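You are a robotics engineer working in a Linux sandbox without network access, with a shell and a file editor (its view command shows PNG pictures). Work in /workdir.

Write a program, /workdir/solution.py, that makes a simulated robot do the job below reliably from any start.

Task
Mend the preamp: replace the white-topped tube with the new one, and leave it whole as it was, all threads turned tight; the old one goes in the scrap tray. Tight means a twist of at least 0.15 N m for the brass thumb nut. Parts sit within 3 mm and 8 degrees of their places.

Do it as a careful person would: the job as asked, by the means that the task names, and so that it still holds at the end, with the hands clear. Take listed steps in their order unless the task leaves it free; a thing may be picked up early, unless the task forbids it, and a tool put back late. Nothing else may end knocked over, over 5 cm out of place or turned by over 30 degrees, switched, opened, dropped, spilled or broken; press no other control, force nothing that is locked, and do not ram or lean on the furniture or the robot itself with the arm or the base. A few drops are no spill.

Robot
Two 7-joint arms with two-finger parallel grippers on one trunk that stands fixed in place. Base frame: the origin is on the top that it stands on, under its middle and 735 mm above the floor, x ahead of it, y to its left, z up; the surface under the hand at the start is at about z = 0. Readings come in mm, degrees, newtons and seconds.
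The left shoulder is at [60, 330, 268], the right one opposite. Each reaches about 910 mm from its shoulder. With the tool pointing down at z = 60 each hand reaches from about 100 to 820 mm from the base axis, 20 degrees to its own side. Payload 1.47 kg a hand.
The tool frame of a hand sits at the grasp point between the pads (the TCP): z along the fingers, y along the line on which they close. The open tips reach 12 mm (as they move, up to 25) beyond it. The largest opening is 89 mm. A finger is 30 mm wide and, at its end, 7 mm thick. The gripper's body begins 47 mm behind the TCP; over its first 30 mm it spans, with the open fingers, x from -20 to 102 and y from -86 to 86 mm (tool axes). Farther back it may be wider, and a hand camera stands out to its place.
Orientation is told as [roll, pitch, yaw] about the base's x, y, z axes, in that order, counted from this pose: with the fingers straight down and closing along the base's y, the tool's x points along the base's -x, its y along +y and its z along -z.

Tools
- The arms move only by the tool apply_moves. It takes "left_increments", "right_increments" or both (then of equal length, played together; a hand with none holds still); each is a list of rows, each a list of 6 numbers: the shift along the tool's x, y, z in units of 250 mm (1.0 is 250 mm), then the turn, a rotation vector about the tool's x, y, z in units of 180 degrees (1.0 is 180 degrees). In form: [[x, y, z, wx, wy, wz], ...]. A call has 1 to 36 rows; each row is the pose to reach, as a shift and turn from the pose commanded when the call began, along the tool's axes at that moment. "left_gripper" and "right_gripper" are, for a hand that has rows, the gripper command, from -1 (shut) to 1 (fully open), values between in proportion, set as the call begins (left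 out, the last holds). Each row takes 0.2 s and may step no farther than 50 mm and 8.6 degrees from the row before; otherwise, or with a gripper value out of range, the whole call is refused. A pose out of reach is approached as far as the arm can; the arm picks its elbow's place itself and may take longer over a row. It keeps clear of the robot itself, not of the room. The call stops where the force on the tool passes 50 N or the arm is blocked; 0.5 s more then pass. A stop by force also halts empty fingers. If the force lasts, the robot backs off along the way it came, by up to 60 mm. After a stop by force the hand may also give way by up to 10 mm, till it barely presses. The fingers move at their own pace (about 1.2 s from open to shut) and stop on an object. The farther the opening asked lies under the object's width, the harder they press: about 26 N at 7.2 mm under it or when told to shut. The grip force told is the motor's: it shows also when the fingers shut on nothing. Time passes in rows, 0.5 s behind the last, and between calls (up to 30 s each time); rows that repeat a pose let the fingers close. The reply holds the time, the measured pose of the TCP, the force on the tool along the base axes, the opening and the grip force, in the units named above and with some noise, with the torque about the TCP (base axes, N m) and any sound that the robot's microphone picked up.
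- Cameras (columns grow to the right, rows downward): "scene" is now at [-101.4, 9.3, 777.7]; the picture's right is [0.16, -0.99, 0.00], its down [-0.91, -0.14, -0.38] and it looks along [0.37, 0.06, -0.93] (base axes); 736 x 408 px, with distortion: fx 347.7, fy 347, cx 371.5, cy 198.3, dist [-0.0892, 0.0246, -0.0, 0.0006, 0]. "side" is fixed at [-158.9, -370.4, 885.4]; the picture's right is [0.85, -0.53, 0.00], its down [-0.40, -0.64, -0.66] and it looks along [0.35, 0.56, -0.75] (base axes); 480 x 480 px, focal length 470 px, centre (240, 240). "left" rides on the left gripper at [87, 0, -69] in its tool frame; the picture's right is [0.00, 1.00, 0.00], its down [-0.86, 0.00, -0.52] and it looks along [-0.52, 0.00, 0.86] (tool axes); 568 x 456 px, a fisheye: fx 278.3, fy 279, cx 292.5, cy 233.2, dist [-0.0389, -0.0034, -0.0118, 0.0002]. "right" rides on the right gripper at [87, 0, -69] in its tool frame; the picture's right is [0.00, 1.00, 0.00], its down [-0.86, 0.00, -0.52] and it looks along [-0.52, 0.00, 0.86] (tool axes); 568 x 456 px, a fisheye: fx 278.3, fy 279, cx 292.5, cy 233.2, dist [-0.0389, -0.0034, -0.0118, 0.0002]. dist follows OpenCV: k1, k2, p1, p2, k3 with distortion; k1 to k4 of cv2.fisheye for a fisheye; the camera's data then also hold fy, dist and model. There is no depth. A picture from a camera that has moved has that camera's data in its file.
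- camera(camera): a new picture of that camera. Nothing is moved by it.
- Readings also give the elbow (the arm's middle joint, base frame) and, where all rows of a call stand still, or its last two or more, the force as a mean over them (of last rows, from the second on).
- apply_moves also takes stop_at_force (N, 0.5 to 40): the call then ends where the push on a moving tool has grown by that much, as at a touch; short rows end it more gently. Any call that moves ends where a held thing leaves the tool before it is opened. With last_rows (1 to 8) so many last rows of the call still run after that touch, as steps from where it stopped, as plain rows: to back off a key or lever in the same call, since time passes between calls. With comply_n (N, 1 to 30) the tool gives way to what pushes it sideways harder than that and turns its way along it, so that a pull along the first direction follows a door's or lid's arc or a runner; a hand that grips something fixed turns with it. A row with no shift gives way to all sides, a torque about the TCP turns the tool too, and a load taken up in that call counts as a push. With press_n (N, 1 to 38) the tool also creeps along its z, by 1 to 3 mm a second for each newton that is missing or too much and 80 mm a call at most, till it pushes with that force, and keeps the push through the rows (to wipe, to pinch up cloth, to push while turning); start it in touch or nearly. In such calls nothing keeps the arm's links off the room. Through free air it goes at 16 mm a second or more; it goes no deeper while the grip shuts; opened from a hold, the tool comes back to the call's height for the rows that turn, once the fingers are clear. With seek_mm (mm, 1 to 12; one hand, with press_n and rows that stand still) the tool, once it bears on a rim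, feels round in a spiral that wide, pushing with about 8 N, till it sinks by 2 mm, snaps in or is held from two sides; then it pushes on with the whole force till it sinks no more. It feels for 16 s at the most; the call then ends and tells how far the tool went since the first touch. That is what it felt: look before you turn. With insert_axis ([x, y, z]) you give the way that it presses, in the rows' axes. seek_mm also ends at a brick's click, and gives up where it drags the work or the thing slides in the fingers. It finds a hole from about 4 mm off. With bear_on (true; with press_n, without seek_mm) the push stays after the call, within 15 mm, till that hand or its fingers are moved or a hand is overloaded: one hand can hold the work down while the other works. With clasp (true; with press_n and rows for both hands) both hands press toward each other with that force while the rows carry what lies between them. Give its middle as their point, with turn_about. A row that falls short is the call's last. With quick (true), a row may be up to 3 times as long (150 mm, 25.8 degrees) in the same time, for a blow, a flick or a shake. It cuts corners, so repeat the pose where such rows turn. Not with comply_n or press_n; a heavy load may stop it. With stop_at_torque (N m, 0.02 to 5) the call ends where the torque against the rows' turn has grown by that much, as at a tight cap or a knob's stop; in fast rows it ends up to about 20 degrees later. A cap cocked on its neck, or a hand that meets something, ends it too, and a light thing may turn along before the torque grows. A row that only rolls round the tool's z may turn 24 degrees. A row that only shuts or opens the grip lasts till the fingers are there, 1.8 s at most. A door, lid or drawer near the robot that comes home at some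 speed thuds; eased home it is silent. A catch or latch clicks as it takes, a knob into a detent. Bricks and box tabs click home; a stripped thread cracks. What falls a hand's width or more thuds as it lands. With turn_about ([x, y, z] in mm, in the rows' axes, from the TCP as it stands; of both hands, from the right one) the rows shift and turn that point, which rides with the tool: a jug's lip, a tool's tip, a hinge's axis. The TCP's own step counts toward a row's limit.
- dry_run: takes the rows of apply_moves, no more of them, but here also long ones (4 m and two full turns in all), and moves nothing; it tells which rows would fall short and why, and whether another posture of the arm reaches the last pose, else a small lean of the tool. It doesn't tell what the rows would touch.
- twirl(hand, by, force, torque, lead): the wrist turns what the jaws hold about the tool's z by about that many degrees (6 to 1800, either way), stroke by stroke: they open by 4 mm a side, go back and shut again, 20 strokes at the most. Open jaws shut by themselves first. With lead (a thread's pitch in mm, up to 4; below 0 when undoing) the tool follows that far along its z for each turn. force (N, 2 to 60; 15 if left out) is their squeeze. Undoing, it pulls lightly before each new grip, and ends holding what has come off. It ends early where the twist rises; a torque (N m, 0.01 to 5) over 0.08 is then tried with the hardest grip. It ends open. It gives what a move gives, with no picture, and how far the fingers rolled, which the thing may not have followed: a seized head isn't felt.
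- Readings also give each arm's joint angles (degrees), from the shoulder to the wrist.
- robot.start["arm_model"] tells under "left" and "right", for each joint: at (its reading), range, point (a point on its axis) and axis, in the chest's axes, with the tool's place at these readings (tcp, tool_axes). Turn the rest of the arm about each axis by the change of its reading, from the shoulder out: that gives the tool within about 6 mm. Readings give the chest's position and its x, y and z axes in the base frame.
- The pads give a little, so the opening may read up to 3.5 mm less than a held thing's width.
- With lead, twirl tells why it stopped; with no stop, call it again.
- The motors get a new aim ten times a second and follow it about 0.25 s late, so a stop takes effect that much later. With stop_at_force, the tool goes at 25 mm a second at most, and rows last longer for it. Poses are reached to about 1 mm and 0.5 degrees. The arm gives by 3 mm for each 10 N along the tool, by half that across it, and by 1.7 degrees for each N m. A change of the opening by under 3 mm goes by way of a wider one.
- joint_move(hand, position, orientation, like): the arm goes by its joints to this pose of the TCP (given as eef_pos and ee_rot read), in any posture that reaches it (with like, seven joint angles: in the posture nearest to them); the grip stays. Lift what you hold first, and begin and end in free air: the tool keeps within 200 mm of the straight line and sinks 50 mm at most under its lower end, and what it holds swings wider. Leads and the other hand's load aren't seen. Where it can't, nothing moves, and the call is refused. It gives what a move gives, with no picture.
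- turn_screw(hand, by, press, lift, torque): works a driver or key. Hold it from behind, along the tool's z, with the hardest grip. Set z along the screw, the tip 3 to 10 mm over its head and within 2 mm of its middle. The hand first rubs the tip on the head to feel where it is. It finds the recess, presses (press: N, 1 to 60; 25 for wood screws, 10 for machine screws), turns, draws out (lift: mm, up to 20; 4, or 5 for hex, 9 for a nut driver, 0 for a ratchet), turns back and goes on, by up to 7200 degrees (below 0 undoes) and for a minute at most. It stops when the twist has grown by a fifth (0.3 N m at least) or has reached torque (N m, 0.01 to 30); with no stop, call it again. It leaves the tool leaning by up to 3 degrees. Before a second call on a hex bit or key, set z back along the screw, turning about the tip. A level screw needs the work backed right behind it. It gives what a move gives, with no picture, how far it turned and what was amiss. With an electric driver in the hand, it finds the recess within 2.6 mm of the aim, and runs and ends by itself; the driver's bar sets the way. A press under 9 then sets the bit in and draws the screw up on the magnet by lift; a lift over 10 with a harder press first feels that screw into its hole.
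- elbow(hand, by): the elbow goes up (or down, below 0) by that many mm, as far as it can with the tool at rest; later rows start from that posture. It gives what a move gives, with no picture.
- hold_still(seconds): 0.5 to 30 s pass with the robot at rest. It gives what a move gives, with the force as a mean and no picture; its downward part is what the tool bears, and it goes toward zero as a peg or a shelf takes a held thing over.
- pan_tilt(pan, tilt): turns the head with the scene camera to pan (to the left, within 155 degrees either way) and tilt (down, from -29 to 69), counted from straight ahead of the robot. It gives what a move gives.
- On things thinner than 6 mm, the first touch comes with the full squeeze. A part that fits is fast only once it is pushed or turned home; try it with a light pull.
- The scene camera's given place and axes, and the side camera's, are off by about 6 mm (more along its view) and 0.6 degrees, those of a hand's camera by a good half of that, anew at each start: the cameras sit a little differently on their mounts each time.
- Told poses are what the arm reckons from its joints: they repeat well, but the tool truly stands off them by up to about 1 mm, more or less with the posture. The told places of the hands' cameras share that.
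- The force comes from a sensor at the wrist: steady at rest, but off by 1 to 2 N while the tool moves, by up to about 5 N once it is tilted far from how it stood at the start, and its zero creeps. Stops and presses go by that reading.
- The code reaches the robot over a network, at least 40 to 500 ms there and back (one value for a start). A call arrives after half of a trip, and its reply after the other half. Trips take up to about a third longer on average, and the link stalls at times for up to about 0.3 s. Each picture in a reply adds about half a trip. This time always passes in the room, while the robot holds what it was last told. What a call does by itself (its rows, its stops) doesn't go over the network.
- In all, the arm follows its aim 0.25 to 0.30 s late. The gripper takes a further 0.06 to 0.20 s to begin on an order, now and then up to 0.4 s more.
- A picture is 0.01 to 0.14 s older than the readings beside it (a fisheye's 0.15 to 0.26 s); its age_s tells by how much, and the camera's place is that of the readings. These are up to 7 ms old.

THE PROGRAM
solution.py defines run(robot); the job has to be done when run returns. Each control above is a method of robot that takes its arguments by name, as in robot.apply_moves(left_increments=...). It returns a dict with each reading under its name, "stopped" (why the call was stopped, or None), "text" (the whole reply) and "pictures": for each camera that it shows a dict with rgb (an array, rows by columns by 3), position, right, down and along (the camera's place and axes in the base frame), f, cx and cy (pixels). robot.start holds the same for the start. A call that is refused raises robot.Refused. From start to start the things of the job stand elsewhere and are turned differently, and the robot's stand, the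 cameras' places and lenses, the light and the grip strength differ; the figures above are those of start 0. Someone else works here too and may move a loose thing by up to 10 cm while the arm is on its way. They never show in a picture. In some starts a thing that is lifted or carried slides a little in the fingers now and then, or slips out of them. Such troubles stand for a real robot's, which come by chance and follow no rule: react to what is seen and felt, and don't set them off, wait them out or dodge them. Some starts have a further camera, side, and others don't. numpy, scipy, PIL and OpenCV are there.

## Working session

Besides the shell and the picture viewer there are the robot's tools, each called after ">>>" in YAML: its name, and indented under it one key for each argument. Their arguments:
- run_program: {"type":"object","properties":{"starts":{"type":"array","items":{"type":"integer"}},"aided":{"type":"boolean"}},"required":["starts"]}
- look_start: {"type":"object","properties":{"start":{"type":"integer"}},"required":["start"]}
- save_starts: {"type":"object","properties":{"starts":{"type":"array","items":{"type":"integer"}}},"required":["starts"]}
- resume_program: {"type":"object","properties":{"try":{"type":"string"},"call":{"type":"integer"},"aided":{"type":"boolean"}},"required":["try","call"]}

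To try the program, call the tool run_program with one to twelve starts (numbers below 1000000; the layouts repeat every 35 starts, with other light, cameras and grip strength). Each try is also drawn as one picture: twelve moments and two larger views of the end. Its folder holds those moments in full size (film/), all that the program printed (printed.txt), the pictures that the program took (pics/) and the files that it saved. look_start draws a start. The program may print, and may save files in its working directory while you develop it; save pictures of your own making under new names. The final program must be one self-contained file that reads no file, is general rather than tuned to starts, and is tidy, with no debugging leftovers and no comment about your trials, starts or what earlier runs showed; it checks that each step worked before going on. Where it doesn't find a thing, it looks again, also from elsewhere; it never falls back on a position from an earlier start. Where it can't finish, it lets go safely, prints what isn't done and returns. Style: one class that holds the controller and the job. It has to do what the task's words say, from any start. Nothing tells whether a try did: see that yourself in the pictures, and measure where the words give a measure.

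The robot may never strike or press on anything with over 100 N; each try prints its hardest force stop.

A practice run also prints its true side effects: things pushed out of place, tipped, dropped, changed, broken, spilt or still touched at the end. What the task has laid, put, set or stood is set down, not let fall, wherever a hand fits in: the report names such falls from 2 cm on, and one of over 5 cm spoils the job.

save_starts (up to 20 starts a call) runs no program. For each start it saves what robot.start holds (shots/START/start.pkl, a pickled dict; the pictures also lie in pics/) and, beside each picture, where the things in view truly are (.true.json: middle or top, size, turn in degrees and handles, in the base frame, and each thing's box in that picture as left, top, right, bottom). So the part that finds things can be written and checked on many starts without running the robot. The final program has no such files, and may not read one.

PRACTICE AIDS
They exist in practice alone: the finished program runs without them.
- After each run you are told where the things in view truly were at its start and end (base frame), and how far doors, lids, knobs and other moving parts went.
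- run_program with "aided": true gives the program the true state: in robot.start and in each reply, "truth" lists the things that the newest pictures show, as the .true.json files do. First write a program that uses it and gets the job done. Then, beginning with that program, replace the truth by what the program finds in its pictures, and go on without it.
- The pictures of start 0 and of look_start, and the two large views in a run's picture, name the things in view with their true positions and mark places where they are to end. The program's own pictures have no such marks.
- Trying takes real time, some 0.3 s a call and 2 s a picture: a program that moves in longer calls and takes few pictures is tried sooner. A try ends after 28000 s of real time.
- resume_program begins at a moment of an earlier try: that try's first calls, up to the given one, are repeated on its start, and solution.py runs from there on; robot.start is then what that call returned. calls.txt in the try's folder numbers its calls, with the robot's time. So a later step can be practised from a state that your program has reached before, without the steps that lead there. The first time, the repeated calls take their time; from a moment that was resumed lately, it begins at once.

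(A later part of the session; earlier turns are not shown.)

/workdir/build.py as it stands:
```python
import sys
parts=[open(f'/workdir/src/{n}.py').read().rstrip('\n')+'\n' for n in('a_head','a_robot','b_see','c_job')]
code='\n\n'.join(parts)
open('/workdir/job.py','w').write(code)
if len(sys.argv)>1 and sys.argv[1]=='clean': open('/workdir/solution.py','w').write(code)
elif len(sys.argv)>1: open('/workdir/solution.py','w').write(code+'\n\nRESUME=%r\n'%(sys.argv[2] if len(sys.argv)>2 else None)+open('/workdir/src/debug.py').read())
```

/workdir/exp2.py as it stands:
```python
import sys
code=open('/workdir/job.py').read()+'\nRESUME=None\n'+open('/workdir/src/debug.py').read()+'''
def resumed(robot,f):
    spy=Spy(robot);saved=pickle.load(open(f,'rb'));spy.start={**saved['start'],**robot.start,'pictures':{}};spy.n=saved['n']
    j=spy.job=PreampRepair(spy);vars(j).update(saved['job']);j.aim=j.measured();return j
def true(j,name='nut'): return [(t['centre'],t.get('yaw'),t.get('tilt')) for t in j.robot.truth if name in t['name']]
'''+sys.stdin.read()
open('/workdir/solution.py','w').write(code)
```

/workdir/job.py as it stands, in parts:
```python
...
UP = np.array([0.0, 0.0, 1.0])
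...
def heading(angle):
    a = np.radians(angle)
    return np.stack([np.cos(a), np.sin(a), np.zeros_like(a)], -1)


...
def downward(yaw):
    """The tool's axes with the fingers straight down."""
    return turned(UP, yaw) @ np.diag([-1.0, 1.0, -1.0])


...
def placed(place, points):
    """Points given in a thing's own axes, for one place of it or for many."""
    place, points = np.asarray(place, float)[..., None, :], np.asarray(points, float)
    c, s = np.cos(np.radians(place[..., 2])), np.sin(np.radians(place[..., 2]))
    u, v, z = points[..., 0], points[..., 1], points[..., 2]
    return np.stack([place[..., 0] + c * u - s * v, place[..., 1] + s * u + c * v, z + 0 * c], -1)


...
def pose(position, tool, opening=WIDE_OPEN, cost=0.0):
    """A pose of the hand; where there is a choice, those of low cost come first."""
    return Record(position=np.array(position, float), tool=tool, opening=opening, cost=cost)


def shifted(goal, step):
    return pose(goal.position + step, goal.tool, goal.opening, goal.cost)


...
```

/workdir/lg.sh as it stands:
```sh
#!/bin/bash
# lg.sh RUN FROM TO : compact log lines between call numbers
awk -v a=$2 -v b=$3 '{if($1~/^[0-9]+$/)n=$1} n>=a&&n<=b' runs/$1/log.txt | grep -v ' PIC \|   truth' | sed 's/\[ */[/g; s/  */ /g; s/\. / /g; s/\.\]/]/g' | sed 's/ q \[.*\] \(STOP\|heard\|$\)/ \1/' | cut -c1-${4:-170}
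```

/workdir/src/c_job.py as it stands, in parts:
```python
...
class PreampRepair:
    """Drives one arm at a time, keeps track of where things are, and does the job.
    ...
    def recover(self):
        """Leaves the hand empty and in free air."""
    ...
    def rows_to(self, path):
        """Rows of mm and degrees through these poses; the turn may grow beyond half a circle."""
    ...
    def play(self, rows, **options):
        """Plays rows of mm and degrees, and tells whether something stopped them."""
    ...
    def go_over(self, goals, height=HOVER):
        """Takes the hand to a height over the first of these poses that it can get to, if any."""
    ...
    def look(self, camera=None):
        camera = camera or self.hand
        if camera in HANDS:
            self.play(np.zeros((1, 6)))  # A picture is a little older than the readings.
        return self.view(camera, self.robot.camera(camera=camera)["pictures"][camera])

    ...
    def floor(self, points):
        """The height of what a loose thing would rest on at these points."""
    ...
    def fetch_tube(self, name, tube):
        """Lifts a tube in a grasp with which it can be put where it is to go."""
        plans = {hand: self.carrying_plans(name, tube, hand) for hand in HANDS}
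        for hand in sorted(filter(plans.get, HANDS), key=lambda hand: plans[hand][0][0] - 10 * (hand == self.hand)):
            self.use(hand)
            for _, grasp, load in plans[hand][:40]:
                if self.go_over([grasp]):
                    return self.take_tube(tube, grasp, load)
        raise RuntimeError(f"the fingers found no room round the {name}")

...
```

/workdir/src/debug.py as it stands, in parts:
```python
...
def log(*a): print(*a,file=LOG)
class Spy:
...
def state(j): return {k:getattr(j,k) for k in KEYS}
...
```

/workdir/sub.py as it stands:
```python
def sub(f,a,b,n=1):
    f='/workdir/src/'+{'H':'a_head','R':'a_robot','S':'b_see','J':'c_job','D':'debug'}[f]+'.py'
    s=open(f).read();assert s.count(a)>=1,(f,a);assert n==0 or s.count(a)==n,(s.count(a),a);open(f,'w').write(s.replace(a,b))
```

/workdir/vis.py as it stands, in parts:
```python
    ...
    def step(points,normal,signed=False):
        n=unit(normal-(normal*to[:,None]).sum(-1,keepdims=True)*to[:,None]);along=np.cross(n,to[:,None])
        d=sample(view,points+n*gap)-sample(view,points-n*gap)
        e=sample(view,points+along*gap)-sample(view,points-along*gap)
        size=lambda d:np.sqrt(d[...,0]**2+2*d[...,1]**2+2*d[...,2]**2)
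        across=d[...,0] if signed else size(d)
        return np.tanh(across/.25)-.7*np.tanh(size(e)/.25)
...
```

View /workdir/v/m.png

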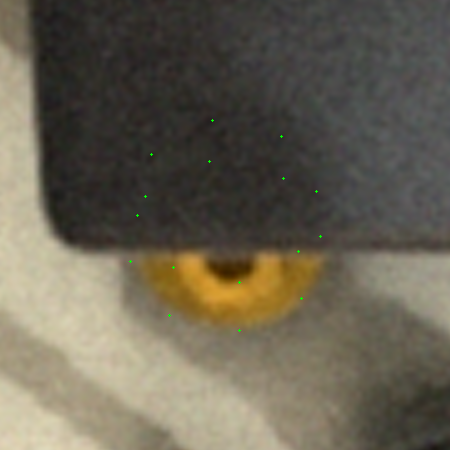

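```bash
cd /workdir; python3 - <<'E'
from sub import sub
sub('J','view.eye, nut.centre):','view.eye, nut.centre - 4 * UP):')
E
python3 build.py; cat > x_drop.py <<'E'
def run(robot):
    spy=Spy(robot);j=spy.job=PreampRepair(spy);name='left nut'
    rng=np.random.default_rng(int(abs(robot.start['right_eef_pos'][0]*1000+robot.start['left_eef_pos'][1]*10)))
    def go(words,step,n=4):
        for _ in range(n):
            log('##',words,'after call',spy.n,time.strftime('%H:%M:%S'))
            pickle.dump(dict(job=state(j),n=spy.n,done=[],start={k:v for k,v in spy.start.items() if k!='pictures'}),open(f's{spy.n:04d}.pkl','wb'))
            try: step();return True
            except (RuntimeError,robot.Refused) as e: log('!!',e);j.recover()
        return False
    go('survey',j.survey);go('remove',partial(j.remove_nut,name))
    while spy.n<850:
        n0=spy.n
        ok=go('take',partial(j.take_nut,name))
        log('@@ result',ok,spy.n-n0)
        if not ok: return
        for _ in range(20):
            p=placed(j.preamp,[[rng.uniform(-25,75),rng.uniform(-135,90),rng.uniform(195,235)]])[0]
            if j.go_over([pose(p,downward(-150))],0): break
        d=heading(rng.choice([90,270])+rng.uniform(-20,20))*rng.choice([0,6,12])
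        j.held=None
        j.play(j.rows_to([shifted(j.aim,d*k) for k in range(1,5)]),right_gripper=0)
        j.last_seen[name]=np.r_[j.aim.position[:2],j.floor(j.aim.position)+15]
        j.recover();j.look('scene');j.look()
        log('@@ dropped at',(p-np.r_[j.preamp[:2],0]).round(),'now',[((np.array(t['centre'])-np.r_[j.preamp[:2],0]).round().tolist(),t.get('tilt')) for t in spy.truth if 'nut' in t['name']])
E
python3 exp2.py < x_drop.py
```

```text
(no output)
```

>>> run_program:
  starts: [0,1,2,6,10,11,13,18,19,22,24,34]
  aided: true

```text
start 0: the program ran to its end; ended at 1431 s after 661 calls; force stops 0; side effects: none; picture: runs/042_start0/film.png
truly, at the start (base frame, mm): tube cage middle [195.0, 150.0, 81.0], turned -90.0 degrees; tube middle [195.0, 176.0, 77.0], turned -90.0 degrees; tube middle [87.0, 220.0, 37.0], turned 159.0 degrees; brass thumb nut middle [195.0, 218.0, 129.0], turned -90.0 degrees; brass thumb nut middle [195.0, 82.0, 129.0], turned -90.0 degrees; white-topped tube middle [195.0, 124.0, 77.0], turned -90.0 degrees; scrap tray top [229.0, -220.0, 4.0], turned -89.0 degrees; teal band t-shirt middle [405.0, 572.0, 36.0], its own corners (two of the hem, then the upper outer ends) [[326.0, 572.0, 2.0], [398.0, 583.0, 2.0], [452.0, 479.0, 1.0], [350.0, 655.0, 1.0]], the middle of its top edge [487.0, 559.0, 5.0], 19% lying open; preamp leaflet middle [511.0, 132.0, 133.0], turned -94.0 degrees; tube preamp middle [219.0, 150.0, 72.0], turned -90.0 degrees; preamp board middle [225.0, 150.0, 12.0], turned -90.0 degrees
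truly, at the end (base frame, mm): tube cage middle [231.0, -44.0, 45.0], turned -94.0 degrees; tube middle [195.0, 175.0, 77.0], turned -90.0 degrees; tube middle [87.0, 220.0, 37.0], turned 159.0 degrees; brass thumb nut middle [264.0, -50.0, 16.0], turned -34.0 degrees; brass thumb nut middle [289.0, -7.0, 16.0], turned -45.0 degrees; white-topped tube middle [195.0, 123.0, 77.0], turned -90.0 degrees; scrap tray top [229.0, -220.0, 4.0], turned -89.0 degrees; orange band t-shirt middle [395.0, -272.0, 36.0], its own corners (two of the hem, then the upper outer ends) [[474.0, -273.0, 2.0], [402.0, -283.0, 2.0], [348.0, -180.0, 1.0], [450.0, -355.0, 1.0]], the middle of its top edge [313.0, -259.0, 5.0], 19% lying open; teal band t-shirt middle [405.0, 572.0, 36.0], its own corners (two of the hem, then the upper outer ends) [[326.0, 572.0, 2.0], [398.0, 583.0, 2.0], [452.0, 479.0, 1.0], [350.0, 655.0, 1.0]], the middle of its top edge [487.0, 559.0, 5.0], 19% lying open; scrap tray middle [229.0, -220.0, 14.0], turned -89.0 degrees

start 1: the program ran to its end; ended at 1292 s after 778 calls; force stops 0; side effects: none; picture: runs/042_start1/film.png
truly, at the start (base frame, mm): tube cage middle [195.0, 150.0, 81.0], turned -90.0 degrees; tube middle [195.0, 176.0, 77.0], turned -90.0 degrees; tube middle [223.0, 383.0, 46.0], turned 158.0 degrees; brass thumb nut middle [195.0, 218.0, 129.0], turned -90.0 degrees; brass thumb nut middle [195.0, 82.0, 129.0], turned -90.0 degrees; white-topped tube middle [195.0, 124.0, 77.0], turned -90.0 degrees; scrap tray top [229.0, -198.0, 4.0], turned -108.0 degrees; preamp leaflet middle [495.0, 104.0, 133.0], turned -75.0 degrees; teal band t-shirt middle [405.0, 572.0, 36.0], its own corners (two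 of the hem, then the upper outer ends) [[326.0, 572.0, 2.0], [398.0, 583.0, 2.0], [452.0, 479.0, 1.0], [350.0, 655.0, 1.0]], the middle of its top edge [487.0, 559.0, 5.0], 19% lying open; tube preamp middle [219.0, 150.0, 72.0], turned -90.0 degrees; preamp board middle [225.0, 150.0, 12.0], turned -90.0 degrees; orange band t-shirt middle [395.0, -272.0, 36.0], its own corners (two of the hem, then the upper outer ends) [[474.0, -273.0, 2.0], [402.0, -283.0, 2.0], [348.0, -180.0, 1.0], [450.0, -355.0, 1.0]], the middle of its top edge [313.0, -259.0, 5.0], 19% lying open
truly, at the end (base frame, mm): tube cage middle [194.0, 151.0, 81.0], turned -90.0 degrees; tube middle [195.0, 177.0, 77.0], turned -90.0 degrees; tube middle [223.0, 383.0, 46.0], turned 158.0 degrees; brass thumb nut middle [268.0, 87.0, 81.0], turned 65.0 degrees; brass thumb nut middle [288.0, -7.0, 16.0], turned 135.0 degrees; scrap tray top [229.0, -198.0, 4.0], turned -108.0 degrees; orange band t-shirt middle [395.0, -272.0, 36.0], its own corners (two of the hem, then the upper outer ends) [[474.0, -273.0, 2.0], [402.0, -283.0, 2.0], [348.0, -180.0, 1.0], [450.0, -355.0, 1.0]], the middle of its top edge [313.0, -259.0, 5.0], 19% lying open; teal band t-shirt middle [405.0, 572.0, 36.0], its own corners (two of the hem, then the upper outer ends) [[326.0, 572.0, 2.0], [398.0, 583.0, 2.0], [452.0, 479.0, 1.0], [350.0, 655.0, 1.0]], the middle of its top edge [487.0, 559.0, 5.0], 19% lying open

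start 2: the program crashed; ended at 894 s after 512 calls; force stops 0; side effects: none; picture: runs/042_start2/film.png
truly, at the start (base frame, mm): tube cage middle [245.0, 200.0, 81.0], turned -90.0 degrees; tube middle [245.0, 226.0, 77.0], turned -90.0 degrees; tube middle [338.0, 330.0, 36.0], turned -170.0 degrees; brass thumb nut middle [245.0, 268.0, 129.0], turned -90.0 degrees; brass thumb nut middle [245.0, 132.0, 129.0], turned -90.0 degrees; white-topped tube middle [245.0, 174.0, 77.0], turned -90.0 degrees; scrap tray top [239.0, -235.0, 4.0], turned -82.0 degrees; preamp leaflet middle [529.0, 218.0, 133.0], turned -96.0 degrees; orange band t-shirt middle [445.0, -222.0, 36.0], its own corners (two of the hem, then the upper outer ends) [[524.0, -223.0, 2.0], [452.0, -233.0, 2.0], [398.0, -130.0, 1.0], [500.0, -305.0, 1.0]], the middle of its top edge [363.0, -209.0, 5.0], 19% lying open; teal band t-shirt middle [455.0, 622.0, 36.0], its own corners (two of the hem, then the upper outer ends) [[376.0, 622.0, 2.0], [448.0, 633.0, 2.0], [502.0, 529.0, 1.0], [400.0, 705.0, 1.0]], the middle of its top edge [537.0, 609.0, 5.0], 19% lying open; tube preamp middle [269.0, 200.0, 72.0], turned -90.0 degrees; preamp board middle [275.0, 200.0, 12.0], turned -90.0 degrees
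truly, at the end (base frame, mm): tube cage middle [245.0, 199.0, 81.0], turned -90.0 degrees; tube middle [245.0, 226.0, 77.0], turned -90.0 degrees; tube middle [341.0, 331.0, 36.0], turned -176.0 degrees; brass thumb nut middle [283.0, 37.0, 16.0], turned -55.0 degrees; brass thumb nut middle [338.0, 41.0, 16.0], turned 146.0 degrees; white-topped tube middle [245.0, 174.0, 77.0], turned -90.0 degrees; scrap tray top [239.0, -235.0, 4.0], turned -82.0 degrees; tube preamp middle [269.0, 200.0, 72.0], turned -90.0 degrees; preamp board middle [275.0, 200.0, 12.0], turned -90.0 degrees; preamp leaflet middle [529.0, 218.0, 133.0], turned -96.0 degrees; scrap tray middle [239.0, -235.0, 14.0], turned -82.0 degrees; orange band t-shirt middle [445.0, -222.0, 36.0], its own corners (two of the hem, then the upper outer ends) [[524.0, -223.0, 2.0], [452.0, -233.0, 2.0], [398.0, -130.0, 1.0], [500.0, -305.0, 1.0]], the middle of its top edge [363.0, -209.0, 5.0], 19% lying open
Traceback (most recent call last):
  File "solution.py", line 1799, in run
    if j.go_over([pose(p,downward(-150))],0): break
       ~~~~~~~~~^^^^^^^^^^^^^^^^^^^^^^^^^^^^
  File "solution.py", line 1096, in go_over
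    self.move(*path)
    ~~~~~~~~~^^^^^^^
  File "solution.py", line 966, in move
    if self.follow(*way, way[-1], **options):
       ~~~~~~~~~~~^^^^^^^^^^^^^^^^^^^^^^^^^^
  File "solution.py", line 961, in follow
    return any(self.play(self.rows_to(steps[i:i + 22]), **options) for i in range(0, len(steps), 22))
  File "solution.py", line 961, in <genexpr>
    return any(self.play(self.rows_to(steps[i:i + 22]), **options) for i in range(0, len(steps), 22))
               ~~~~~~~~~^^^^^^^^^^^^^^^^^^^^^^^^^^^^^^^^^^^^^^^^^^
  File "solution.py", line 951, in play
    raise RuntimeError(f"the {name} slipped out")
RuntimeError: the left nut slipped out

start 6: the program ran to its end; ended at 1634 s after 981 calls; force stops 0; side effects: none; picture: runs/042_start6/film.png
truly, at the start (base frame, mm): tube cage middle [195.0, 150.0, 81.0], turned -90.0 degrees; tube middle [240.0, 283.0, 35.0], turned -54.0 degrees; brass thumb nut middle [195.0, 218.0, 129.0], turned -90.0 degrees; brass thumb nut middle [195.0, 82.0, 129.0], turned -90.0 degrees; scrap tray top [221.0, -213.0, 4.0], turned -86.0 degrees; teal band t-shirt middle [405.0, 572.0, 36.0], its own corners (two of the hem, then the upper outer ends) [[326.0, 572.0, 2.0], [398.0, 583.0, 2.0], [452.0, 479.0, 1.0], [350.0, 655.0, 1.0]], the middle of its top edge [487.0, 559.0, 5.0], 19% lying open; preamp leaflet middle [491.0, 109.0, 133.0], turned -89.0 degrees; tube preamp middle [219.0, 150.0, 72.0], turned -90.0 degrees; preamp board middle [225.0, 150.0, 12.0], turned -90.0 degrees
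truly, at the end (base frame, mm): tube cage middle [194.0, 149.0, 81.0], turned -90.0 degrees; tube middle [194.0, 176.0, 77.0], turned -90.0 degrees; tube middle [201.0, 300.0, 24.0], turned 138.0 degrees; brass thumb nut middle [203.0, 73.0, 132.0], turned 108.0 degrees; brass thumb nut middle [289.0, -8.0, 16.0], turned 135.0 degrees; white-topped tube middle [195.0, 124.0, 77.0], turned -90.0 degrees; scrap tray top [221.0, -213.0, 4.0], turned -86.0 degrees; preamp leaflet middle [491.0, 109.0, 133.0], turned -89.0 degrees; tube preamp middle [219.0, 150.0, 72.0], turned -90.0 degrees; orange band t-shirt middle [395.0, -272.0, 36.0], its own corners (two of the hem, then the upper outer ends) [[474.0, -273.0, 2.0], [402.0, -283.0, 2.0], [348.0, -180.0, 1.0], [450.0, -355.0, 1.0]], the middle of its top edge [313.0, -259.0, 5.0], 19% lying open; scrap tray middle [221.0, -213.0, 14.0], turned -86.0 degrees; preamp board middle [225.0, 150.0, 12.0], turned -90.0 degrees

start 10: the program crashed; ended at 1061 s after 572 calls; force stops 0; side effects: none; picture: runs/042_start10/film.png
truly, at the start (base frame, mm): tube cage middle [245.0, 250.0, 81.0], turned -90.0 degrees; tube middle [245.0, 276.0, 77.0], turned -90.0 degrees; tube middle [331.0, 598.0, 15.0], turned 66.0 degrees; brass thumb nut middle [245.0, 318.0, 129.0], turned -90.0 degrees; brass thumb nut middle [245.0, 182.0, 129.0], turned -90.0 degrees; white-topped tube middle [245.0, 224.0, 77.0], turned -90.0 degrees; scrap tray top [244.0, -194.0, 4.0], turned -109.0 degrees; orange band t-shirt middle [445.0, -172.0, 36.0], its own corners (two of the hem, then the upper outer ends) [[524.0, -173.0, 2.0], [452.0, -183.0, 2.0], [398.0, -80.0, 1.0], [500.0, -255.0, 1.0]], the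 middle of its top edge [363.0, -159.0, 5.0], 19% lying open; preamp leaflet middle [544.0, 217.0, 133.0], turned -86.0 degrees; teal band t-shirt middle [455.0, 672.0, 36.0], its own corners (two of the hem, then the upper outer ends) [[376.0, 672.0, 2.0], [448.0, 683.0, 2.0], [502.0, 579.0, 1.0], [400.0, 755.0, 1.0]], the middle of its top edge [537.0, 659.0, 5.0], 19% lying open; scrap tray middle [244.0, -194.0, 14.0], turned -109.0 degrees; tube preamp middle [269.0, 250.0, 72.0], turned -90.0 degrees
truly, at the end (base frame, mm): tube cage middle [245.0, 250.0, 81.0], turned -90.0 degrees; tube middle [245.0, 276.0, 77.0], turned -90.0 degrees; tube middle [331.0, 598.0, 15.0], turned 66.0 degrees; brass thumb nut middle [288.0, 99.0, 16.0], turned -9.0 degrees; brass thumb nut middle [340.0, 92.0, 16.0], turned 132.0 degrees; white-topped tube middle [245.0, 224.0, 77.0], turned -90.0 degrees; scrap tray top [244.0, -194.0, 4.0], turned -109.0 degrees; tube preamp middle [269.0, 250.0, 72.0], turned -90.0 degrees; preamp board middle [275.0, 250.0, 12.0], turned -90.0 degrees; preamp leaflet middle [544.0, 217.0, 133.0], turned -86.0 degrees; orange band t-shirt middle [445.0, -172.0, 36.0], its own corners (two of the hem, then the upper outer ends) [[524.0, -173.0, 2.0], [452.0, -183.0, 2.0], [398.0, -80.0, 1.0], [500.0, -255.0, 1.0]], the middle of its top edge [363.0, -159.0, 5.0], 19% lying open; scrap tray middle [244.0, -194.0, 14.0], turned -109.0 degrees
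Traceback (most recent call last):
  File "solution.py", line 1799, in run
    if j.go_over([pose(p,downward(-150))],0): break
       ~~~~~~~~~^^^^^^^^^^^^^^^^^^^^^^^^^^^^
  File "solution.py", line 1096, in go_over
    self.move(*path)
    ~~~~~~~~~^^^^^^^
  File "solution.py", line 966, in move
    if self.follow(*way, way[-1], **options):
       ~~~~~~~~~~~^^^^^^^^^^^^^^^^^^^^^^^^^^
  File "solution.py", line 961, in follow
    return any(self.play(self.rows_to(steps[i:i + 22]), **options) for i in range(0, len(steps), 22))
  File "solution.py", line 961, in <genexpr>
    return any(self.play(self.rows_to(steps[i:i + 22]), **options) for i in range(0, len(steps), 22))
               ~~~~~~~~~^^^^^^^^^^^^^^^^^^^^^^^^^^^^^^^^^^^^^^^^^^
  File "solution.py", line 951, in play
    raise RuntimeError(f"the {name} slipped out")
RuntimeError: the left nut slipped out

start 11: the program ran to its end; ended at 1694 s after 998 calls; force stops 0; side effects: none; picture: runs/042_start11/film.png
truly, at the start (base frame, mm): tube cage middle [245.0, 200.0, 81.0], turned -90.0 degrees; tube middle [245.0, 226.0, 77.0], turned -90.0 degrees; tube middle [151.0, 142.0, 37.0], turned 58.0 degrees; brass thumb nut middle [245.0, 268.0, 129.0], turned -90.0 degrees; brass thumb nut middle [245.0, 132.0, 129.0], turned -90.0 degrees; white-topped tube middle [245.0, 174.0, 77.0], turned -90.0 degrees; scrap tray top [254.0, -232.0, 4.0], turned -78.0 degrees; preamp leaflet middle [486.0, 250.0, 133.0], turned -89.0 degrees; tube preamp middle [269.0, 200.0, 72.0], turned -90.0 degrees; preamp board middle [275.0, 200.0, 12.0], turned -90.0 degrees; orange band t-shirt middle [445.0, -222.0, 36.0], its own corners (two of the hem, then the upper outer ends) [[524.0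, -223.0, 2.0], [452.0, -233.0, 2.0], [398.0, -130.0, 1.0], [500.0, -305.0, 1.0]], the middle of its top edge [363.0, -209.0, 5.0], 19% lying open; teal band t-shirt middle [455.0, 622.0, 36.0], its own corners (two of the hem, then the upper outer ends) [[376.0, 622.0, 2.0], [448.0, 633.0, 2.0], [502.0, 529.0, 1.0], [400.0, 705.0, 1.0]], the middle of its top edge [537.0, 609.0, 5.0], 19% lying open
truly, at the end (base frame, mm): tube cage middle [245.0, 200.0, 81.0], turned -90.0 degrees; tube middle [245.0, 227.0, 77.0], turned -90.0 degrees; tube middle [151.0, 142.0, 37.0], turned 58.0 degrees; brass thumb nut middle [286.0, 255.0, 52.0], turned 148.0 degrees; brass thumb nut middle [339.0, 43.0, 16.0], turned 79.0 degrees; white-topped tube middle [245.0, 175.0, 77.0], turned -90.0 degrees; scrap tray top [254.0, -232.0, 4.0], turned -78.0 degrees; orange band t-shirt middle [445.0, -222.0, 36.0], its own corners (two of the hem, then the upper outer ends) [[524.0, -223.0, 2.0], [452.0, -233.0, 2.0], [398.0, -130.0, 1.0], [500.0, -305.0, 1.0]], the middle of its top edge [363.0, -209.0, 5.0], 19% lying open; preamp leaflet middle [486.0, 250.0, 133.0], turned -89.0 degrees; tube preamp middle [269.0, 201.0, 72.0], turned -90.0 degrees; scrap tray middle [254.0, -232.0, 14.0], turned -78.0 degrees; preamp board middle [275.0, 201.0, 12.0], turned -90.0 degrees

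start 13: the program ran to its end; ended at 1822 s after 1130 calls; force stops 0; side effects: none; picture: runs/042_start13/film.png
truly, at the start (base frame, mm): tube cage middle [245.0, 200.0, 81.0], turned -90.0 degrees; tube middle [245.0, 226.0, 77.0], turned -90.0 degrees; tube middle [193.0, 337.0, 46.0], turned 69.0 degrees; brass thumb nut middle [245.0, 268.0, 129.0], turned -90.0 degrees; brass thumb nut middle [245.0, 132.0, 129.0], turned -90.0 degrees; white-topped tube middle [245.0, 174.0, 77.0], turned -90.0 degrees; scrap tray top [280.0, -236.0, 4.0], turned -85.0 degrees; preamp leaflet middle [547.0, 204.0, 133.0], turned -82.0 degrees; teal band t-shirt middle [455.0, 622.0, 36.0], its own corners (two of the hem, then the upper outer ends) [[376.0, 622.0, 2.0], [448.0, 633.0, 2.0], [502.0, 529.0, 1.0], [400.0, 705.0, 1.0]], the middle of its top edge [537.0, 609.0, 5.0], 19% lying open; orange band t-shirt middle [445.0, -222.0, 36.0], its own corners (two of the hem, then the upper outer ends) [[524.0, -222.0, 2.0], [452.0, -233.0, 2.0], [398.0, -129.0, 1.0], [500.0, -305.0, 1.0]], the middle of its top edge [363.0, -209.0, 5.0], 19% lying open; tube preamp middle [269.0, 200.0, 72.0], turned -90.0 degrees; preamp board middle [275.0, 200.0, 12.0], turned -90.0 degrees; scrap tray middle [280.0, -236.0, 14.0], turned -85.0 degrees
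truly, at the end (base frame, mm): tube cage middle [231.0, -3.0, 51.0], turned -90.0 degrees; tube middle [246.0, 225.0, 77.0], turned -90.0 degrees; tube middle [193.0, 336.0, 46.0], turned 69.0 degrees; brass thumb nut middle [296.0, 0.0, 16.0], turned 108.0 degrees; brass thumb nut middle [341.0, 41.0, 16.0], turned 146.0 degrees; white-topped tube middle [246.0, 173.0, 77.0], turned -90.0 degrees; scrap tray top [280.0, -236.0, 4.0], turned -85.0 degrees; orange band t-shirt middle [445.0, -222.0, 36.0], its own corners (two of the hem, then the upper outer ends) [[524.0, -222.0, 2.0], [452.0, -233.0, 2.0], [398.0, -129.0, 1.0], [500.0, -305.0, 1.0]], the middle of its top edge [363.0, -209.0, 5.0], 19% lying open; preamp leaflet middle [547.0, 204.0, 133.0], turned -82.0 degrees; tube preamp middle [270.0, 199.0, 72.0], turned -90.0 degrees; scrap tray middle [280.0, -236.0, 14.0], turned -85.0 degrees; preamp board middle [275.0, 199.0, 12.0], turned -90.0 degrees

start 18: the program ran to its end; ended at 1170 s after 689 calls; force stops 0; side effects: none; picture: runs/042_start18/film.png
truly, at the start (base frame, mm): tube cage middle [195.0, 150.0, 81.0], turned -90.0 degrees; tube middle [195.0, 176.0, 77.0], turned -90.0 degrees; tube middle [209.0, 291.0, 23.0], turned -39.0 degrees; brass thumb nut middle [195.0, 218.0, 129.0], turned -90.0 degrees; brass thumb nut middle [195.0, 82.0, 129.0], turned -90.0 degrees; white-topped tube middle [195.0, 124.0, 77.0], turned -90.0 degrees; scrap tray top [223.0, -291.0, 4.0], turned -96.0 degrees; preamp leaflet middle [505.0, 98.0, 133.0], turned -89.0 degrees; teal band t-shirt middle [405.0, 572.0, 36.0], its own corners (two of the hem, then the upper outer ends) [[326.0, 572.0, 2.0], [398.0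, 583.0, 2.0], [452.0, 479.0, 1.0], [350.0, 655.0, 1.0]], the middle of its top edge [487.0, 559.0, 5.0], 19% lying open; tube preamp middle [219.0, 150.0, 72.0], turned -90.0 degrees; orange band t-shirt middle [395.0, -272.0, 36.0], its own corners (two of the hem, then the upper outer ends) [[474.0, -272.0, 2.0], [402.0, -283.0, 2.0], [348.0, -179.0, 1.0], [450.0, -355.0, 1.0]], the middle of its top edge [313.0, -259.0, 5.0], 19% lying open; preamp board middle [225.0, 150.0, 12.0], turned -90.0 degrees
truly, at the end (base frame, mm): tube cage middle [180.0, -53.0, 51.0], turned -90.0 degrees; tube middle [195.0, 176.0, 77.0], turned -90.0 degrees; tube middle [209.0, 291.0, 23.0], turned -39.0 degrees; brass thumb nut middle [265.0, -151.0, 12.0], turned 130.0 degrees; brass thumb nut middle [196.0, -123.0, 105.0], turned 87.0 degrees; white-topped tube middle [195.0, 124.0, 77.0], turned -90.0 degrees; scrap tray top [223.0, -291.0, 4.0], turned -96.0 degrees; preamp leaflet middle [505.0, 98.0, 133.0], turned -89.0 degrees; tube preamp middle [219.0, 150.0, 72.0], turned -90.0 degrees; orange band t-shirt middle [395.0, -272.0, 36.0], its own corners (two of the hem, then the upper outer ends) [[474.0, -272.0, 2.0], [402.0, -283.0, 2.0], [348.0, -179.0, 1.0], [450.0, -355.0, 1.0]], the middle of its top edge [313.0, -259.0, 5.0], 19% lying open; preamp board middle [225.0, 150.0, 12.0], turned -90.0 degrees

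start 19: the program ran to its end; ended at 1542 s after 877 calls; force stops 0; side effects: none; picture: runs/042_start19/film.png
truly, at the start (base frame, mm): tube cage middle [245.0, 200.0, 81.0], turned -90.0 degrees; tube middle [245.0, 226.0, 77.0], turned -90.0 degrees; tube middle [175.0, 349.0, 37.0], turned -117.0 degrees; brass thumb nut middle [245.0, 268.0, 129.0], turned -90.0 degrees; brass thumb nut middle [245.0, 132.0, 129.0], turned -90.0 degrees; white-topped tube middle [245.0, 174.0, 77.0], turned -90.0 degrees; scrap tray top [232.0, -238.0, 4.0], turned -109.0 degrees; teal band t-shirt middle [455.0, 622.0, 36.0], its own corners (two of the hem, then the upper outer ends) [[376.0, 622.0, 2.0], [448.0, 633.0, 2.0], [502.0, 529.0, 1.0], [400.0, 705.0, 1.0]], the middle of its top edge [537.0, 609.0, 5.0], 19% lying open; preamp leaflet middle [510.0, 232.0, 133.0], turned -84.0 degrees; tube preamp middle [269.0, 200.0, 72.0], turned -90.0 degrees; preamp board middle [275.0, 200.0, 12.0], turned -90.0 degrees; orange band t-shirt middle [445.0, -222.0, 36.0], its own corners (two of the hem, then the upper outer ends) [[524.0, -223.0, 2.0], [452.0, -233.0, 2.0], [398.0, -130.0, 1.0], [500.0, -305.0, 1.0]], the middle of its top edge [363.0, -209.0, 5.0], 19% lying open
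truly, at the end (base frame, mm): tube cage middle [249.0, 201.0, 90.0], turned -88.0 degrees; tube middle [251.0, 231.0, 77.0], turned -88.0 degrees; tube middle [175.0, 349.0, 37.0], turned -117.0 degrees; brass thumb nut middle [336.0, 208.0, 51.0], turned 111.0 degrees; brass thumb nut middle [338.0, 43.0, 16.0], turned 146.0 degrees; white-topped tube middle [253.0, 179.0, 77.0], turned -88.0 degrees; scrap tray top [232.0, -238.0, 4.0], turned -109.0 degrees; orange band t-shirt middle [445.0, -222.0, 36.0], its own corners (two of the hem, then the upper outer ends) [[524.0, -223.0, 2.0], [452.0, -233.0, 2.0], [398.0, -130.0, 1.0], [500.0, -305.0, 1.0]], the middle of its top edge [363.0, -209.0, 5.0], 19% lying open; preamp leaflet middle [510.0, 232.0, 133.0], turned -84.0 degrees; tube preamp middle [276.0, 206.0, 72.0], turned -88.0 degrees; scrap tray middle [232.0, -238.0, 14.0], turned -109.0 degrees; preamp board middle [276.0, 201.0, 12.0], turned -90.0 degrees

start 22: the program ran to its end; ended at 1536 s after 846 calls; force stops 0; side effects: none; picture: runs/042_start22/film.png
truly, at the start (base frame, mm): tube cage middle [245.0, 200.0, 81.0], turned -90.0 degrees; tube middle [245.0, 226.0, 77.0], turned -90.0 degrees; tube middle [244.0, 339.0, 23.0], turned -36.0 degrees; brass thumb nut middle [245.0, 268.0, 129.0], turned -90.0 degrees; brass thumb nut middle [245.0, 132.0, 129.0], turned -90.0 degrees; white-topped tube middle [245.0, 174.0, 77.0], turned -90.0 degrees; scrap tray top [257.0, -227.0, 4.0], turned -113.0 degrees; preamp leaflet middle [503.0, 109.0, 133.0], turned -91.0 degrees; tube preamp middle [269.0, 200.0, 72.0], turned -90.0 degrees; preamp board middle [275.0, 200.0, 12.0], turned -90.0 degrees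; teal band t-shirt middle [455.0, 622.0, 36.0], its own corners (two of the hem, then the upper outer ends) [[376.0, 622.0, 2.0], [448.0, 633.0, 2.0], [502.0, 529.0, 1.0], [400.0, 705.0, 1.0]], the middle of its top edge [537.0, 609.0, 5.0], 19% lying open
truly, at the end (base frame, mm): tube cage middle [231.0, -3.0, 51.0], turned -90.0 degrees; tube middle [245.0, 226.0, 77.0], turned -90.0 degrees; tube middle [244.0, 339.0, 24.0], turned -38.0 degrees; brass thumb nut middle [282.0, 228.0, 51.0], turned -72.0 degrees; brass thumb nut middle [338.0, 43.0, 16.0], turned 146.0 degrees; white-topped tube middle [245.0, 174.0, 77.0], turned -90.0 degrees; scrap tray top [257.0, -227.0, 4.0], turned -113.0 degrees; teal band t-shirt middle [455.0, 622.0, 36.0], its own corners (two of the hem, then the upper outer ends) [[376.0, 622.0, 2.0], [448.0, 633.0, 2.0], [502.0, 529.0, 1.0], [400.0, 705.0, 1.0]], the middle of its top edge [537.0, 609.0, 5.0], 19% lying open; orange band t-shirt middle [445.0, -222.0, 36.0], its own corners (two of the hem, then the upper outer ends) [[524.0, -223.0, 2.0], [452.0, -233.0, 2.0], [398.0, -130.0, 1.0], [500.0, -305.0, 1.0]], the middle of its top edge [363.0, -209.0, 5.0], 19% lying open; scrap tray middle [257.0, -227.0, 14.0], turned -113.0 degrees

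start 24: the program ran to its end; ended at 1475 s after 888 calls; force stops 0; side effects: none; picture: runs/042_start24/film.png
truly, at the start (base frame, mm): tube cage middle [245.0, 200.0, 81.0], turned -90.0 degrees; tube middle [245.0, 226.0, 77.0], turned -90.0 degrees; tube middle [155.0, 404.0, 14.0], turned 51.0 degrees; brass thumb nut middle [245.0, 268.0, 129.0], turned -90.0 degrees; brass thumb nut middle [245.0, 132.0, 129.0], turned -90.0 degrees; white-topped tube middle [245.0, 174.0, 77.0], turned -90.0 degrees; scrap tray top [201.0, -217.0, 4.0], turned -83.0 degrees; teal band t-shirt middle [455.0, 622.0, 36.0], its own corners (two of the hem, then the upper outer ends) [[376.0, 622.0, 2.0], [448.0, 633.0, 2.0], [502.0, 529.0, 1.0], [400.0, 705.0, 1.0]], the middle of its top edge [537.0, 609.0, 5.0], 19% lying open; preamp leaflet middle [520.0, 222.0, 133.0], turned -101.0 degrees; tube preamp middle [269.0, 200.0, 72.0], turned -90.0 degrees; preamp board middle [275.0, 200.0, 12.0], turned -90.0 degrees
truly, at the end (base frame, mm): tube cage middle [262.0, 191.0, 81.0], turned -88.0 degrees; tube middle [262.0, 218.0, 77.0], turned -88.0 degrees; tube middle [155.0, 404.0, 14.0], turned 51.0 degrees; brass thumb nut middle [275.0, 177.0, 129.0], turned 47.0 degrees; brass thumb nut middle [340.0, 43.0, 16.0], turned 146.0 degrees; white-topped tube middle [264.0, 166.0, 77.0], turned -88.0 degrees; scrap tray top [201.0, -217.0, 4.0], turned -83.0 degrees; orange band t-shirt middle [445.0, -222.0, 36.0], its own corners (two of the hem, then the upper outer ends) [[524.0, -223.0, 2.0], [452.0, -233.0, 2.0], [398.0, -130.0, 1.0], [500.0, -305.0, 1.0]], the middle of its top edge [363.0, -209.0, 5.0], 19% lying open; preamp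 leaflet middle [520.0, 222.0, 133.0], turned -101.0 degrees; tube preamp middle [287.0, 193.0, 72.0], turned -88.0 degrees; scrap tray middle [201.0, -217.0, 14.0], turned -83.0 degrees; preamp board middle [276.0, 200.0, 12.0], turned -90.0 degrees
Trying to set the left nut down: the left nut slipped out

start 34: the program ran to its end; ended at 1980 s after 1134 calls; force stops 0; side effects: none; picture: runs/042_start34/film.png
truly, at the start (base frame, mm): tube cage middle [245.0, 200.0, 81.0], turned -90.0 degrees; tube middle [245.0, 226.0, 77.0], turned -90.0 degrees; tube middle [212.0, 40.0, 46.0], turned 74.0 degrees; brass thumb nut middle [245.0, 268.0, 129.0], turned -90.0 degrees; brass thumb nut middle [245.0, 132.0, 129.0], turned -90.0 degrees; white-topped tube middle [245.0, 174.0, 77.0], turned -90.0 degrees; scrap tray top [214.0, -244.0, 4.0], turned -72.0 degrees; preamp leaflet middle [506.0, 239.0, 133.0], turned -89.0 degrees; tube preamp middle [269.0, 200.0, 72.0], turned -90.0 degrees; preamp board middle [275.0, 200.0, 12.0], turned -90.0 degrees; orange band t-shirt middle [445.0, -222.0, 36.0], its own corners (two of the hem, then the upper outer ends) [[524.0, -222.0, 2.0], [452.0, -233.0, 2.0], [398.0, -129.0, 1.0], [500.0, -305.0, 1.0]], the middle of its top edge [363.0, -209.0, 5.0], 19% lying open; teal band t-shirt middle [455.0, 622.0, 36.0], its own corners (two of the hem, then the upper outer ends) [[376.0, 622.0, 2.0], [448.0, 633.0, 2.0], [502.0, 529.0, 1.0], [400.0, 705.0, 1.0]], the middle of its top edge [537.0, 609.0, 5.0], 19% lying open
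truly, at the end (base frame, mm): tube cage middle [244.0, 200.0, 81.0], turned -90.0 degrees; tube middle [245.0, 226.0, 77.0], turned -90.0 degrees; tube middle [212.0, 40.0, 46.0], turned 74.0 degrees; brass thumb nut middle [240.0, 185.0, 129.0], turned 176.0 degrees; brass thumb nut middle [340.0, 42.0, 16.0], turned -35.0 degrees; white-topped tube middle [245.0, 174.0, 77.0], turned -90.0 degrees; scrap tray top [214.0, -244.0, 4.0], turned -72.0 degrees; orange band t-shirt middle [445.0, -222.0, 36.0], its own corners (two of the hem, then the upper outer ends) [[524.0, -222.0, 2.0], [452.0, -233.0, 2.0], [398.0, -129.0, 1.0], [500.0, -305.0, 1.0]], the middle of its top edge [363.0, -209.0, 5.0], 19% lying open; preamp leaflet middle [506.0, 239.0, 133.0], turned -89.0 degrees; tube preamp middle [269.0, 200.0, 72.0], turned -90.0 degrees; preamp board middle [275.0, 200.0, 12.0], turned -90.0 degrees; scrap tray middle [214.0, -244.0, 14.0], turned -72.0 degrees
```

```bash
cd /workdir; for s in 0 1 2 6 10 11 13 18 19 22 24 34; do echo "== $s"; grep '^@@\|^!!\|^## take' runs/042_start$s/log.txt | sed 's/## take after call \([0-9]*\).*/[\1]/; s/\.0//g; s/\. / /g; s/  */ /g; s/@@ dropped at .* now/\n  D/; s/@@ result//; s/, (\[9[345], -15[6-9], 16\], 0)//; s/, (\[[-01]*, -6[789], 129\], 0)//; s/the fingers found no room round the/noroom/' | tr '\n' ' ' | sed 's/   D/\n D/g'; echo; done
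```

```text
== 0
[114]  True 25 
 D [([107, -131, 16], 0)] [150]  True 37 
 D [([19, -167, 16], 180)] [199]  True 107 
 D [([42, 34, 52], 140)] [318] !! the cage slipped out [490] !! the left nut isn't where it was [533] !! the left nut isn't to be seen [594] !! the left nut isn't to be seen  False 343 
== 1
[110]  True 24 
 D [([-18, -162, 16], 0)] [145]  True 31 
 D [([4, 130, 16], 0)] [188]  True 58 
 D [([42, 85, 45], 0)] [257] !! noroom left nut [487]  True 252 
 D [([73, -64, 81], 0)] [520] !! the left nut isn't to be seen [581] !! the left nut isn't to be seen [647] !! the left nut isn't to be seen [713] !! the left nut isn't to be seen  False 258 
== 2
[114]  True 23 
 D [([46, -99, 45], 180)] [148]  True 139 
 D [([40, 37, 48], 29)] [301] !! noroom left nut [486]  True 208 
== 6
[108]  True 24 
 D [([27, -98, 45], 0)] [143] !! the fingers missed the left nut [203]  True 100 
 D [([7, -159, 16], 180)] [255]  True 100 
 D [([7, -25, 129], 0)] [367]  True 28 
 D [([-25, 72, 129], 0)] [407]  True 23 
 D [([18, -209, 16], 0)] [443]  True 36 
 D [([0, 48, 129], 0)] [491]  True 23 
 D [([44, 20, 47], 20)] [526] !! noroom left nut [719]  True 214 
 D [([45, -121, 16], 0)] [751]  True 60 
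 D [([40, 27, 48], 35)] [822] !! noroom left nut [946]  True 148 
 D [([9, -76, 132], 30)] 
== 10
[109]  True 23 
 D [([46, 1, 45], 180)] [143] !! noroom left nut [333]  True 322 
 D [([5, 24, 129], 0), ([96, -157, 16], 0)] [476]  True 23 
 D [([-2, -136, 16], 0), ([96, -157, 16], 0)] [511]  True 58 
== 11
[110]  True 23 
 D [([40, 3, 48], 36)] [144] !! the right nut slipped out [248] !! noroom left nut [466]  True 346 
 D [([58, 60, 85], 0)] [502]  True 37 
 D [([-28, -162, 16], 180)] [551]  True 107 
 D [([56, -44, 45], 0)] [671] !! noroom left nut [813]  True 163 
 D [([47, 55, 51], 55)] [846] !! noroom left nut [958]  True 140 
 D [([42, 54, 52], 135)] 
== 13
[111]  True 23 
 D [([-1, 39, 129], 0)] [145]  True 25 
 D [([57, 94, 47], 22)] [181] !! the left nut slipped out [331]  True 204 
 D [([-24, -131, 100], 0)] [396] !! the left nut slipped out [440]  True 72 
 D [([-129, -38, 12], 90)] [480] !! the left nut won't lie the right way up [704] !! the left nut slipped out [908] !! the left nut slipped out [942] !! the left nut won't lie the right way up  False 650 
== 18
[110]  True 25 
 D [([54, -49, 51], 90)] [146] !! the right nut slipped out [230] !! the right nut isn't to be seen [334] !! the left nut slipped out [474] !! the left nut won't lie the right way up  False 543 
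== 19
[114]  True 23 
 D [([24, 8, 129], 0)] [148]  True 38 
 D [([15, 53, 129], 0)] [198]  True 22 
 D [([12, 16, 129], 0)] [231]  True 24 
 D [([55, -19, 45], 0)] [266]  True 56 
 D [([62, -277, 7], 180), ([9, -66, 129], 0)] [333] !! the fingers missed the left nut [397]  True 188 
 D [([-12, 49, 129], 0), ([9, -66, 129], 0)] [534]  True 22 
 D [([44, 23, 48], 35), ([9, -66, 129], 0)] [568] !! noroom left nut [767]  True 222 
 D [([20, -96, 45], 0), ([85, -162, 16], 0)] [801] !! the arm fell short [842]  True 65 
 D [([83, 4, 51], 90), ([85, -161, 16], 0)] 
== 22
[116] !! the left nut slipped out [145]  True 54 
 D [([10, -194, 16], 180)] [181] !! the left nut slipped out [292]  True 146 
 D [([41, -116, 21], 71)] [339]  True 102 
 D [([64, 57, 85], 0)] [453]  True 21 
 D [([39, 26, 52], 85)] [486] !! the left nut isn't to be seen [662] !! the left nut isn't to be seen [723] !! the left nut isn't to be seen [784] !! the left nut isn't to be seen  False 360 
== 24
[109]  True 23 
 D [([14, 29, 129], 0)] [143]  True 25 
 D [([43, -52, 45], 0)] [179] !! noroom left nut [369]  True 212 
 D [([41, -34, 45], 180)] [403] !! the fingers missed the left nut [460] !! the arm fell short [503]  True 207 
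 D [([62, -33, 45], 0)] [621] !! noroom left nut [747]  True 149 
 D [([4, 53, 129], 0), ([77, -149, 16], 0)] [781]  True 24 
 D [([-3, -134, 16], 0), ([77, -149, 16], 0)] [816]  True 59 
 D [([12, -15, 129], 0), ([77, -149, 16], 0)] 
== 34
[118]  True 24 
 D [([6, -9, 129], 0)] [153]  True 28 
 D [([60, -1, 45], 180)] [192] !! noroom left nut [389]  True 323 
 D [([38, -36, 51], 90)] [526] !! the left nut isn't to be seen [607]  True 180 
 D [([58, 3, 45], 180)] [717] !! noroom left nut [847] !! the left nut won't lie the right way up [1062]  True 406 
 D [([-5, -14, 129], 0)] 
```

```bash
cd /workdir; ./lg.sh 042_start24 418 505 175 | grep -v '^[0-9]* t[0-9]* r 1 \[' | cut -c1-175; 
```

```text
419 t698 r 1 {'gripper': -0.33} [309.6 75.7 153.9] [-0 -0 90] F [0.2 0.5 0.4] Mz 0.01 w 30.0 
 nuts []
420 t702 r 15 [296.5 164.6 137.9] [0 -12 180] F [0 0.4 0.6] Mz 0.03 w 30.0 
 = climb [290.42, 164.97, 45.5] 0.35
423 t706 r 14 {'stop_at_force': 8} [297.9 164.3 68.1] [0 -12 -180] F [0.3 0.5 0.5] Mz 0.04 w 30.0 
424 t708 r 7 {'stop_at_force': 3} [292.7 164.4 68.6] [0 -12 -180] F [2.8 0.6 0.8] Mz 0.0 w 30.0 
425 t709 r 1 {'gripper': -1.0} [291.7 164.3 69.2] [-0 -12 -180] F [0.8 1.7 1.7] Mz 0.01 w 24.8 
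426 t711 r 6 [291.6 163.9 83.9] [0 -12 -180] F [0.7 0.4 0.2] Mz 0.02 w 24.8 
427 t712 r 4 [293.3 164 139.4] [0 -12 -180] F [2.5 -0.5 0.7] Mz 0.03 w 24.8 
429 t715 r 9 [288.2 40.8 108.1] [0 -12 150] F [0.3 0.2 -0.1] Mz 0.03 w 24.4 
430 t718 r 13 {'stop_at_force': 5} [288.5 41.4 45.7] [-0 -12 150] F [0.4 0.4 -0.1] Mz 0.04 w 24.4 
431 t720 r 10 {'stop_at_force': 4} [288.6 41.8 39.3] [-0 -12 150] F [0.5 0.2 0.6] Mz 0.04 w 24.4 STOP stopped in row 6 (right hand): the force on the tool changed by as much a
432 t721 r 1 {'gripper': -0.18} [288.6 41.8 39.2] [-0 -12 150] F [0.3 0.5 0.4] Mz 0.04 w 36.4 
433 t722 r 5 [288.7 41.5 109.2] [-0 -12 150] F [0.3 0.4 0.4] Mz 0.04 w 36.4 
435 t724 r 1 {'gripper': 1.0} [288.7 42 109.1] [0 -12 150] F [0.3 0.4 0.3] Mz 0.03 w 88.8 
436 t727 r 12 [285.8 -46.7 116.6] [-0 0 90] F [0.5 0.2 0.6] Mz 0.02 w 88.8 
440 t733 r 20 [349.5 106.9 116 ] [-0 -0 -135] F [0.6 0.3 0.4] Mz 0.02 w 88.8 
444 t739 r 22 [259.4 78.6 186.1] [0 0 -60] F [0.5 0.4 0.3] Mz 0.01 w 88.8 
445 t744 r 19 [195.9 42.7 116.4] [0 -0 -0] F [0.6 0.5 0.5] Mz 0.01 w 88.8 
 = spot_nut {centre=[286.02, 42.7, 15.5] axis=[0.0, 0.0, -1.0] tilt=180.0 score=0.57}
449 t747 r 1 {'gripper': -0.1} [195.6 42.7 116.2] [0 -0 -0] F [0.7 0.4 0.5] Mz 0.02 w 40.5 
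450 t752 r 22 [264.5 25 107.6] [31 8 -104] F [0.6 0.5 0.5] Mz -0.01 w 40.5 
451 t756 r 14 [276.4 39.9 109.5] [0 45 -165] F [0.8 0.3 0.4] Mz 0.01 w 40.5 
 = climb [285.27, 43.01, 15.5] 0.82
454 t760 r 14 {'stop_at_force': 8} [275.8 40.6 39.6] [0 45 -165] F [0.6 0.3 0 ] Mz 0.01 w 40.5 
455 t761 r 1 {'gripper': -1.0} [275.9 40.6 39.7] [0 45 -165] F [0.9 0.4 0.2] Mz 0.0 w 0.0 
!! the fingers missed the left nut
456 t763 r 5 [275.8 40.1 109.9] [0 45 -165] F [0.7 0.4 0.2] Mz -0.02 w 0.0 
458 t765 r 1 {'gripper': 1.0} [275.9 40.3 109.7] [0 45 -165] F [0.8 0.4 0.3] Mz 0.0 w 88.8 
459 t770 r 20 [359.6 -30 366.8] [-0 0 -135] F [0.7 0.7 0.3] Mz 0.01 w 88.8 
460 t771 r J [360.2 -29.1 365.6] [-0 0 -135] F [0.6 0.5 0.4] Mz 0.02 w 88.8 
## take after call 460 04:18:24
462 t776 r 22 [285.4 -49.5 116.3] [0 0 90] F [0.6 0.4 0.5] Mz 0.02 w 88.8 
466 t782 r 20 [349.4 105.8 115.5] [0 -0 -135] F [0.6 0.8 0.3] Mz 0.01 w 88.8 
470 t788 r 22 [234.3 65.6 185.1] [0 -0 -37] F [0.5 0.6 0.3] Mz 0.01 w 88.8 
471 t790 r 8 [195.4 41.8 115.6] [0 -0 0] F [0.7 0.7 0.3] Mz 0.02 w 88.8 
 = spot_nut None
 = spot_nut {centre=[308.64, 124.07, 52.5] axis=[0.0, 0.0, 1.0] tilt=0.0 score=0.57}
475 t797 r 7 [221.8 100.3 152.4] [0 0 15] F [0.4 0.3 0.2] Mz 0.01 w 88.8 
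479 t802 r 20 [332.7 210.8 152.6] [0 -0 -105] F [0.5 0.8 0.4] Mz 0.01 w 88.8 
483 t808 r 22 [332.3 37.2 152.7] [-0 -0 105] F [0.7 0.8 0.4] Mz 0.0 w 88.8 
 = spot_nut {centre=[318.8, 153.98, 52.38] axis=[0.0, 0.0, 1.0] tilt=0.0 score=0.44}
487 t826 r 1 {'gripper': -0.24} [332.1 36.7 152.7] [0 -0 105] F [0.4 1 0.5] Mz 0.0 w 34.0 
 nuts []
488 t831 r 20 [328.5 171.7 146.7] [-0 -25 -120] F [0.5 0.9 0.7] Mz 0.01 w 34.0 
 nuts []
 nuts []
491 t835 r 14 {'stop_at_force': 8} [329.3 171.1 76 ] [-0 -25 -120] F [0.5 0.8 0.7] Mz 0.01 w 34.0 
492 t837 r 16 {'stop_at_force': 3} [328.1 169.9 76.5] [-0 -25 -120] F [0.7 1 0.8] Mz 0.02 w 34.0 STOP stopped in row 5 (right hand): the force on the tool changed by as much a
493 t838 r 1 {'gripper': -1.0} [325 172.9 76.9] [-0 -25 -120] F [-2.7 5 0.7] Mz 0.13 w 24.8 
494 t840 r 6 [323.1 168.1 79.9] [0 -26 -120] F [-2.5 5.1 -20.3] Mz 0.04 w 24.8 
495 t842 r 5 [332.6 171.1 102.9] [0 -25 -120] F [1.1 1.6 -19.1] Mz 0.13 w 25.6 
!! the arm fell short
497 t843 r 22 [338.7 175.3 178.8] [0 -23 -120] F [0.9 1.6 -0.1] Mz 0.01 w 0.0 STOP stopped in row 3 (right hand): the held thing left the tool; the commanded pose is now the m
498 t845 r 1 {'gripper': -0.66} [338.2 175.3 178.8] [0 -23 -120] F [0.3 0.7 0.8] Mz 0.01 w 14.8 
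499 t846 r 5 [337.8 175.1 248.8] [0 -23 -120] F [0.3 0.7 0.6] Mz 0.02 w 14.8 
501 t848 r 1 {'gripper': 1.0} [337.9 175 249.2] [0 -23 -120] F [0.4 1 0.6] Mz 0.01 w 88.8 
502 t851 r 13 [359.4 -29.5 365.7] [0 0 -135] F [0.5 0.7 0.5] Mz 0.0 w 88.8 
503 t852 r J [360.1 -29.3 366.7] [0 -0 -135] F [0.5 0.7 0.4] Mz 0.01 w 88.8 
## take after call 503 04:19:43
505 t858 r 22 [323 83 171.8] [0 0 88] F [0.4 0.8 0.8] Mz 0.02 w 88.8 
```

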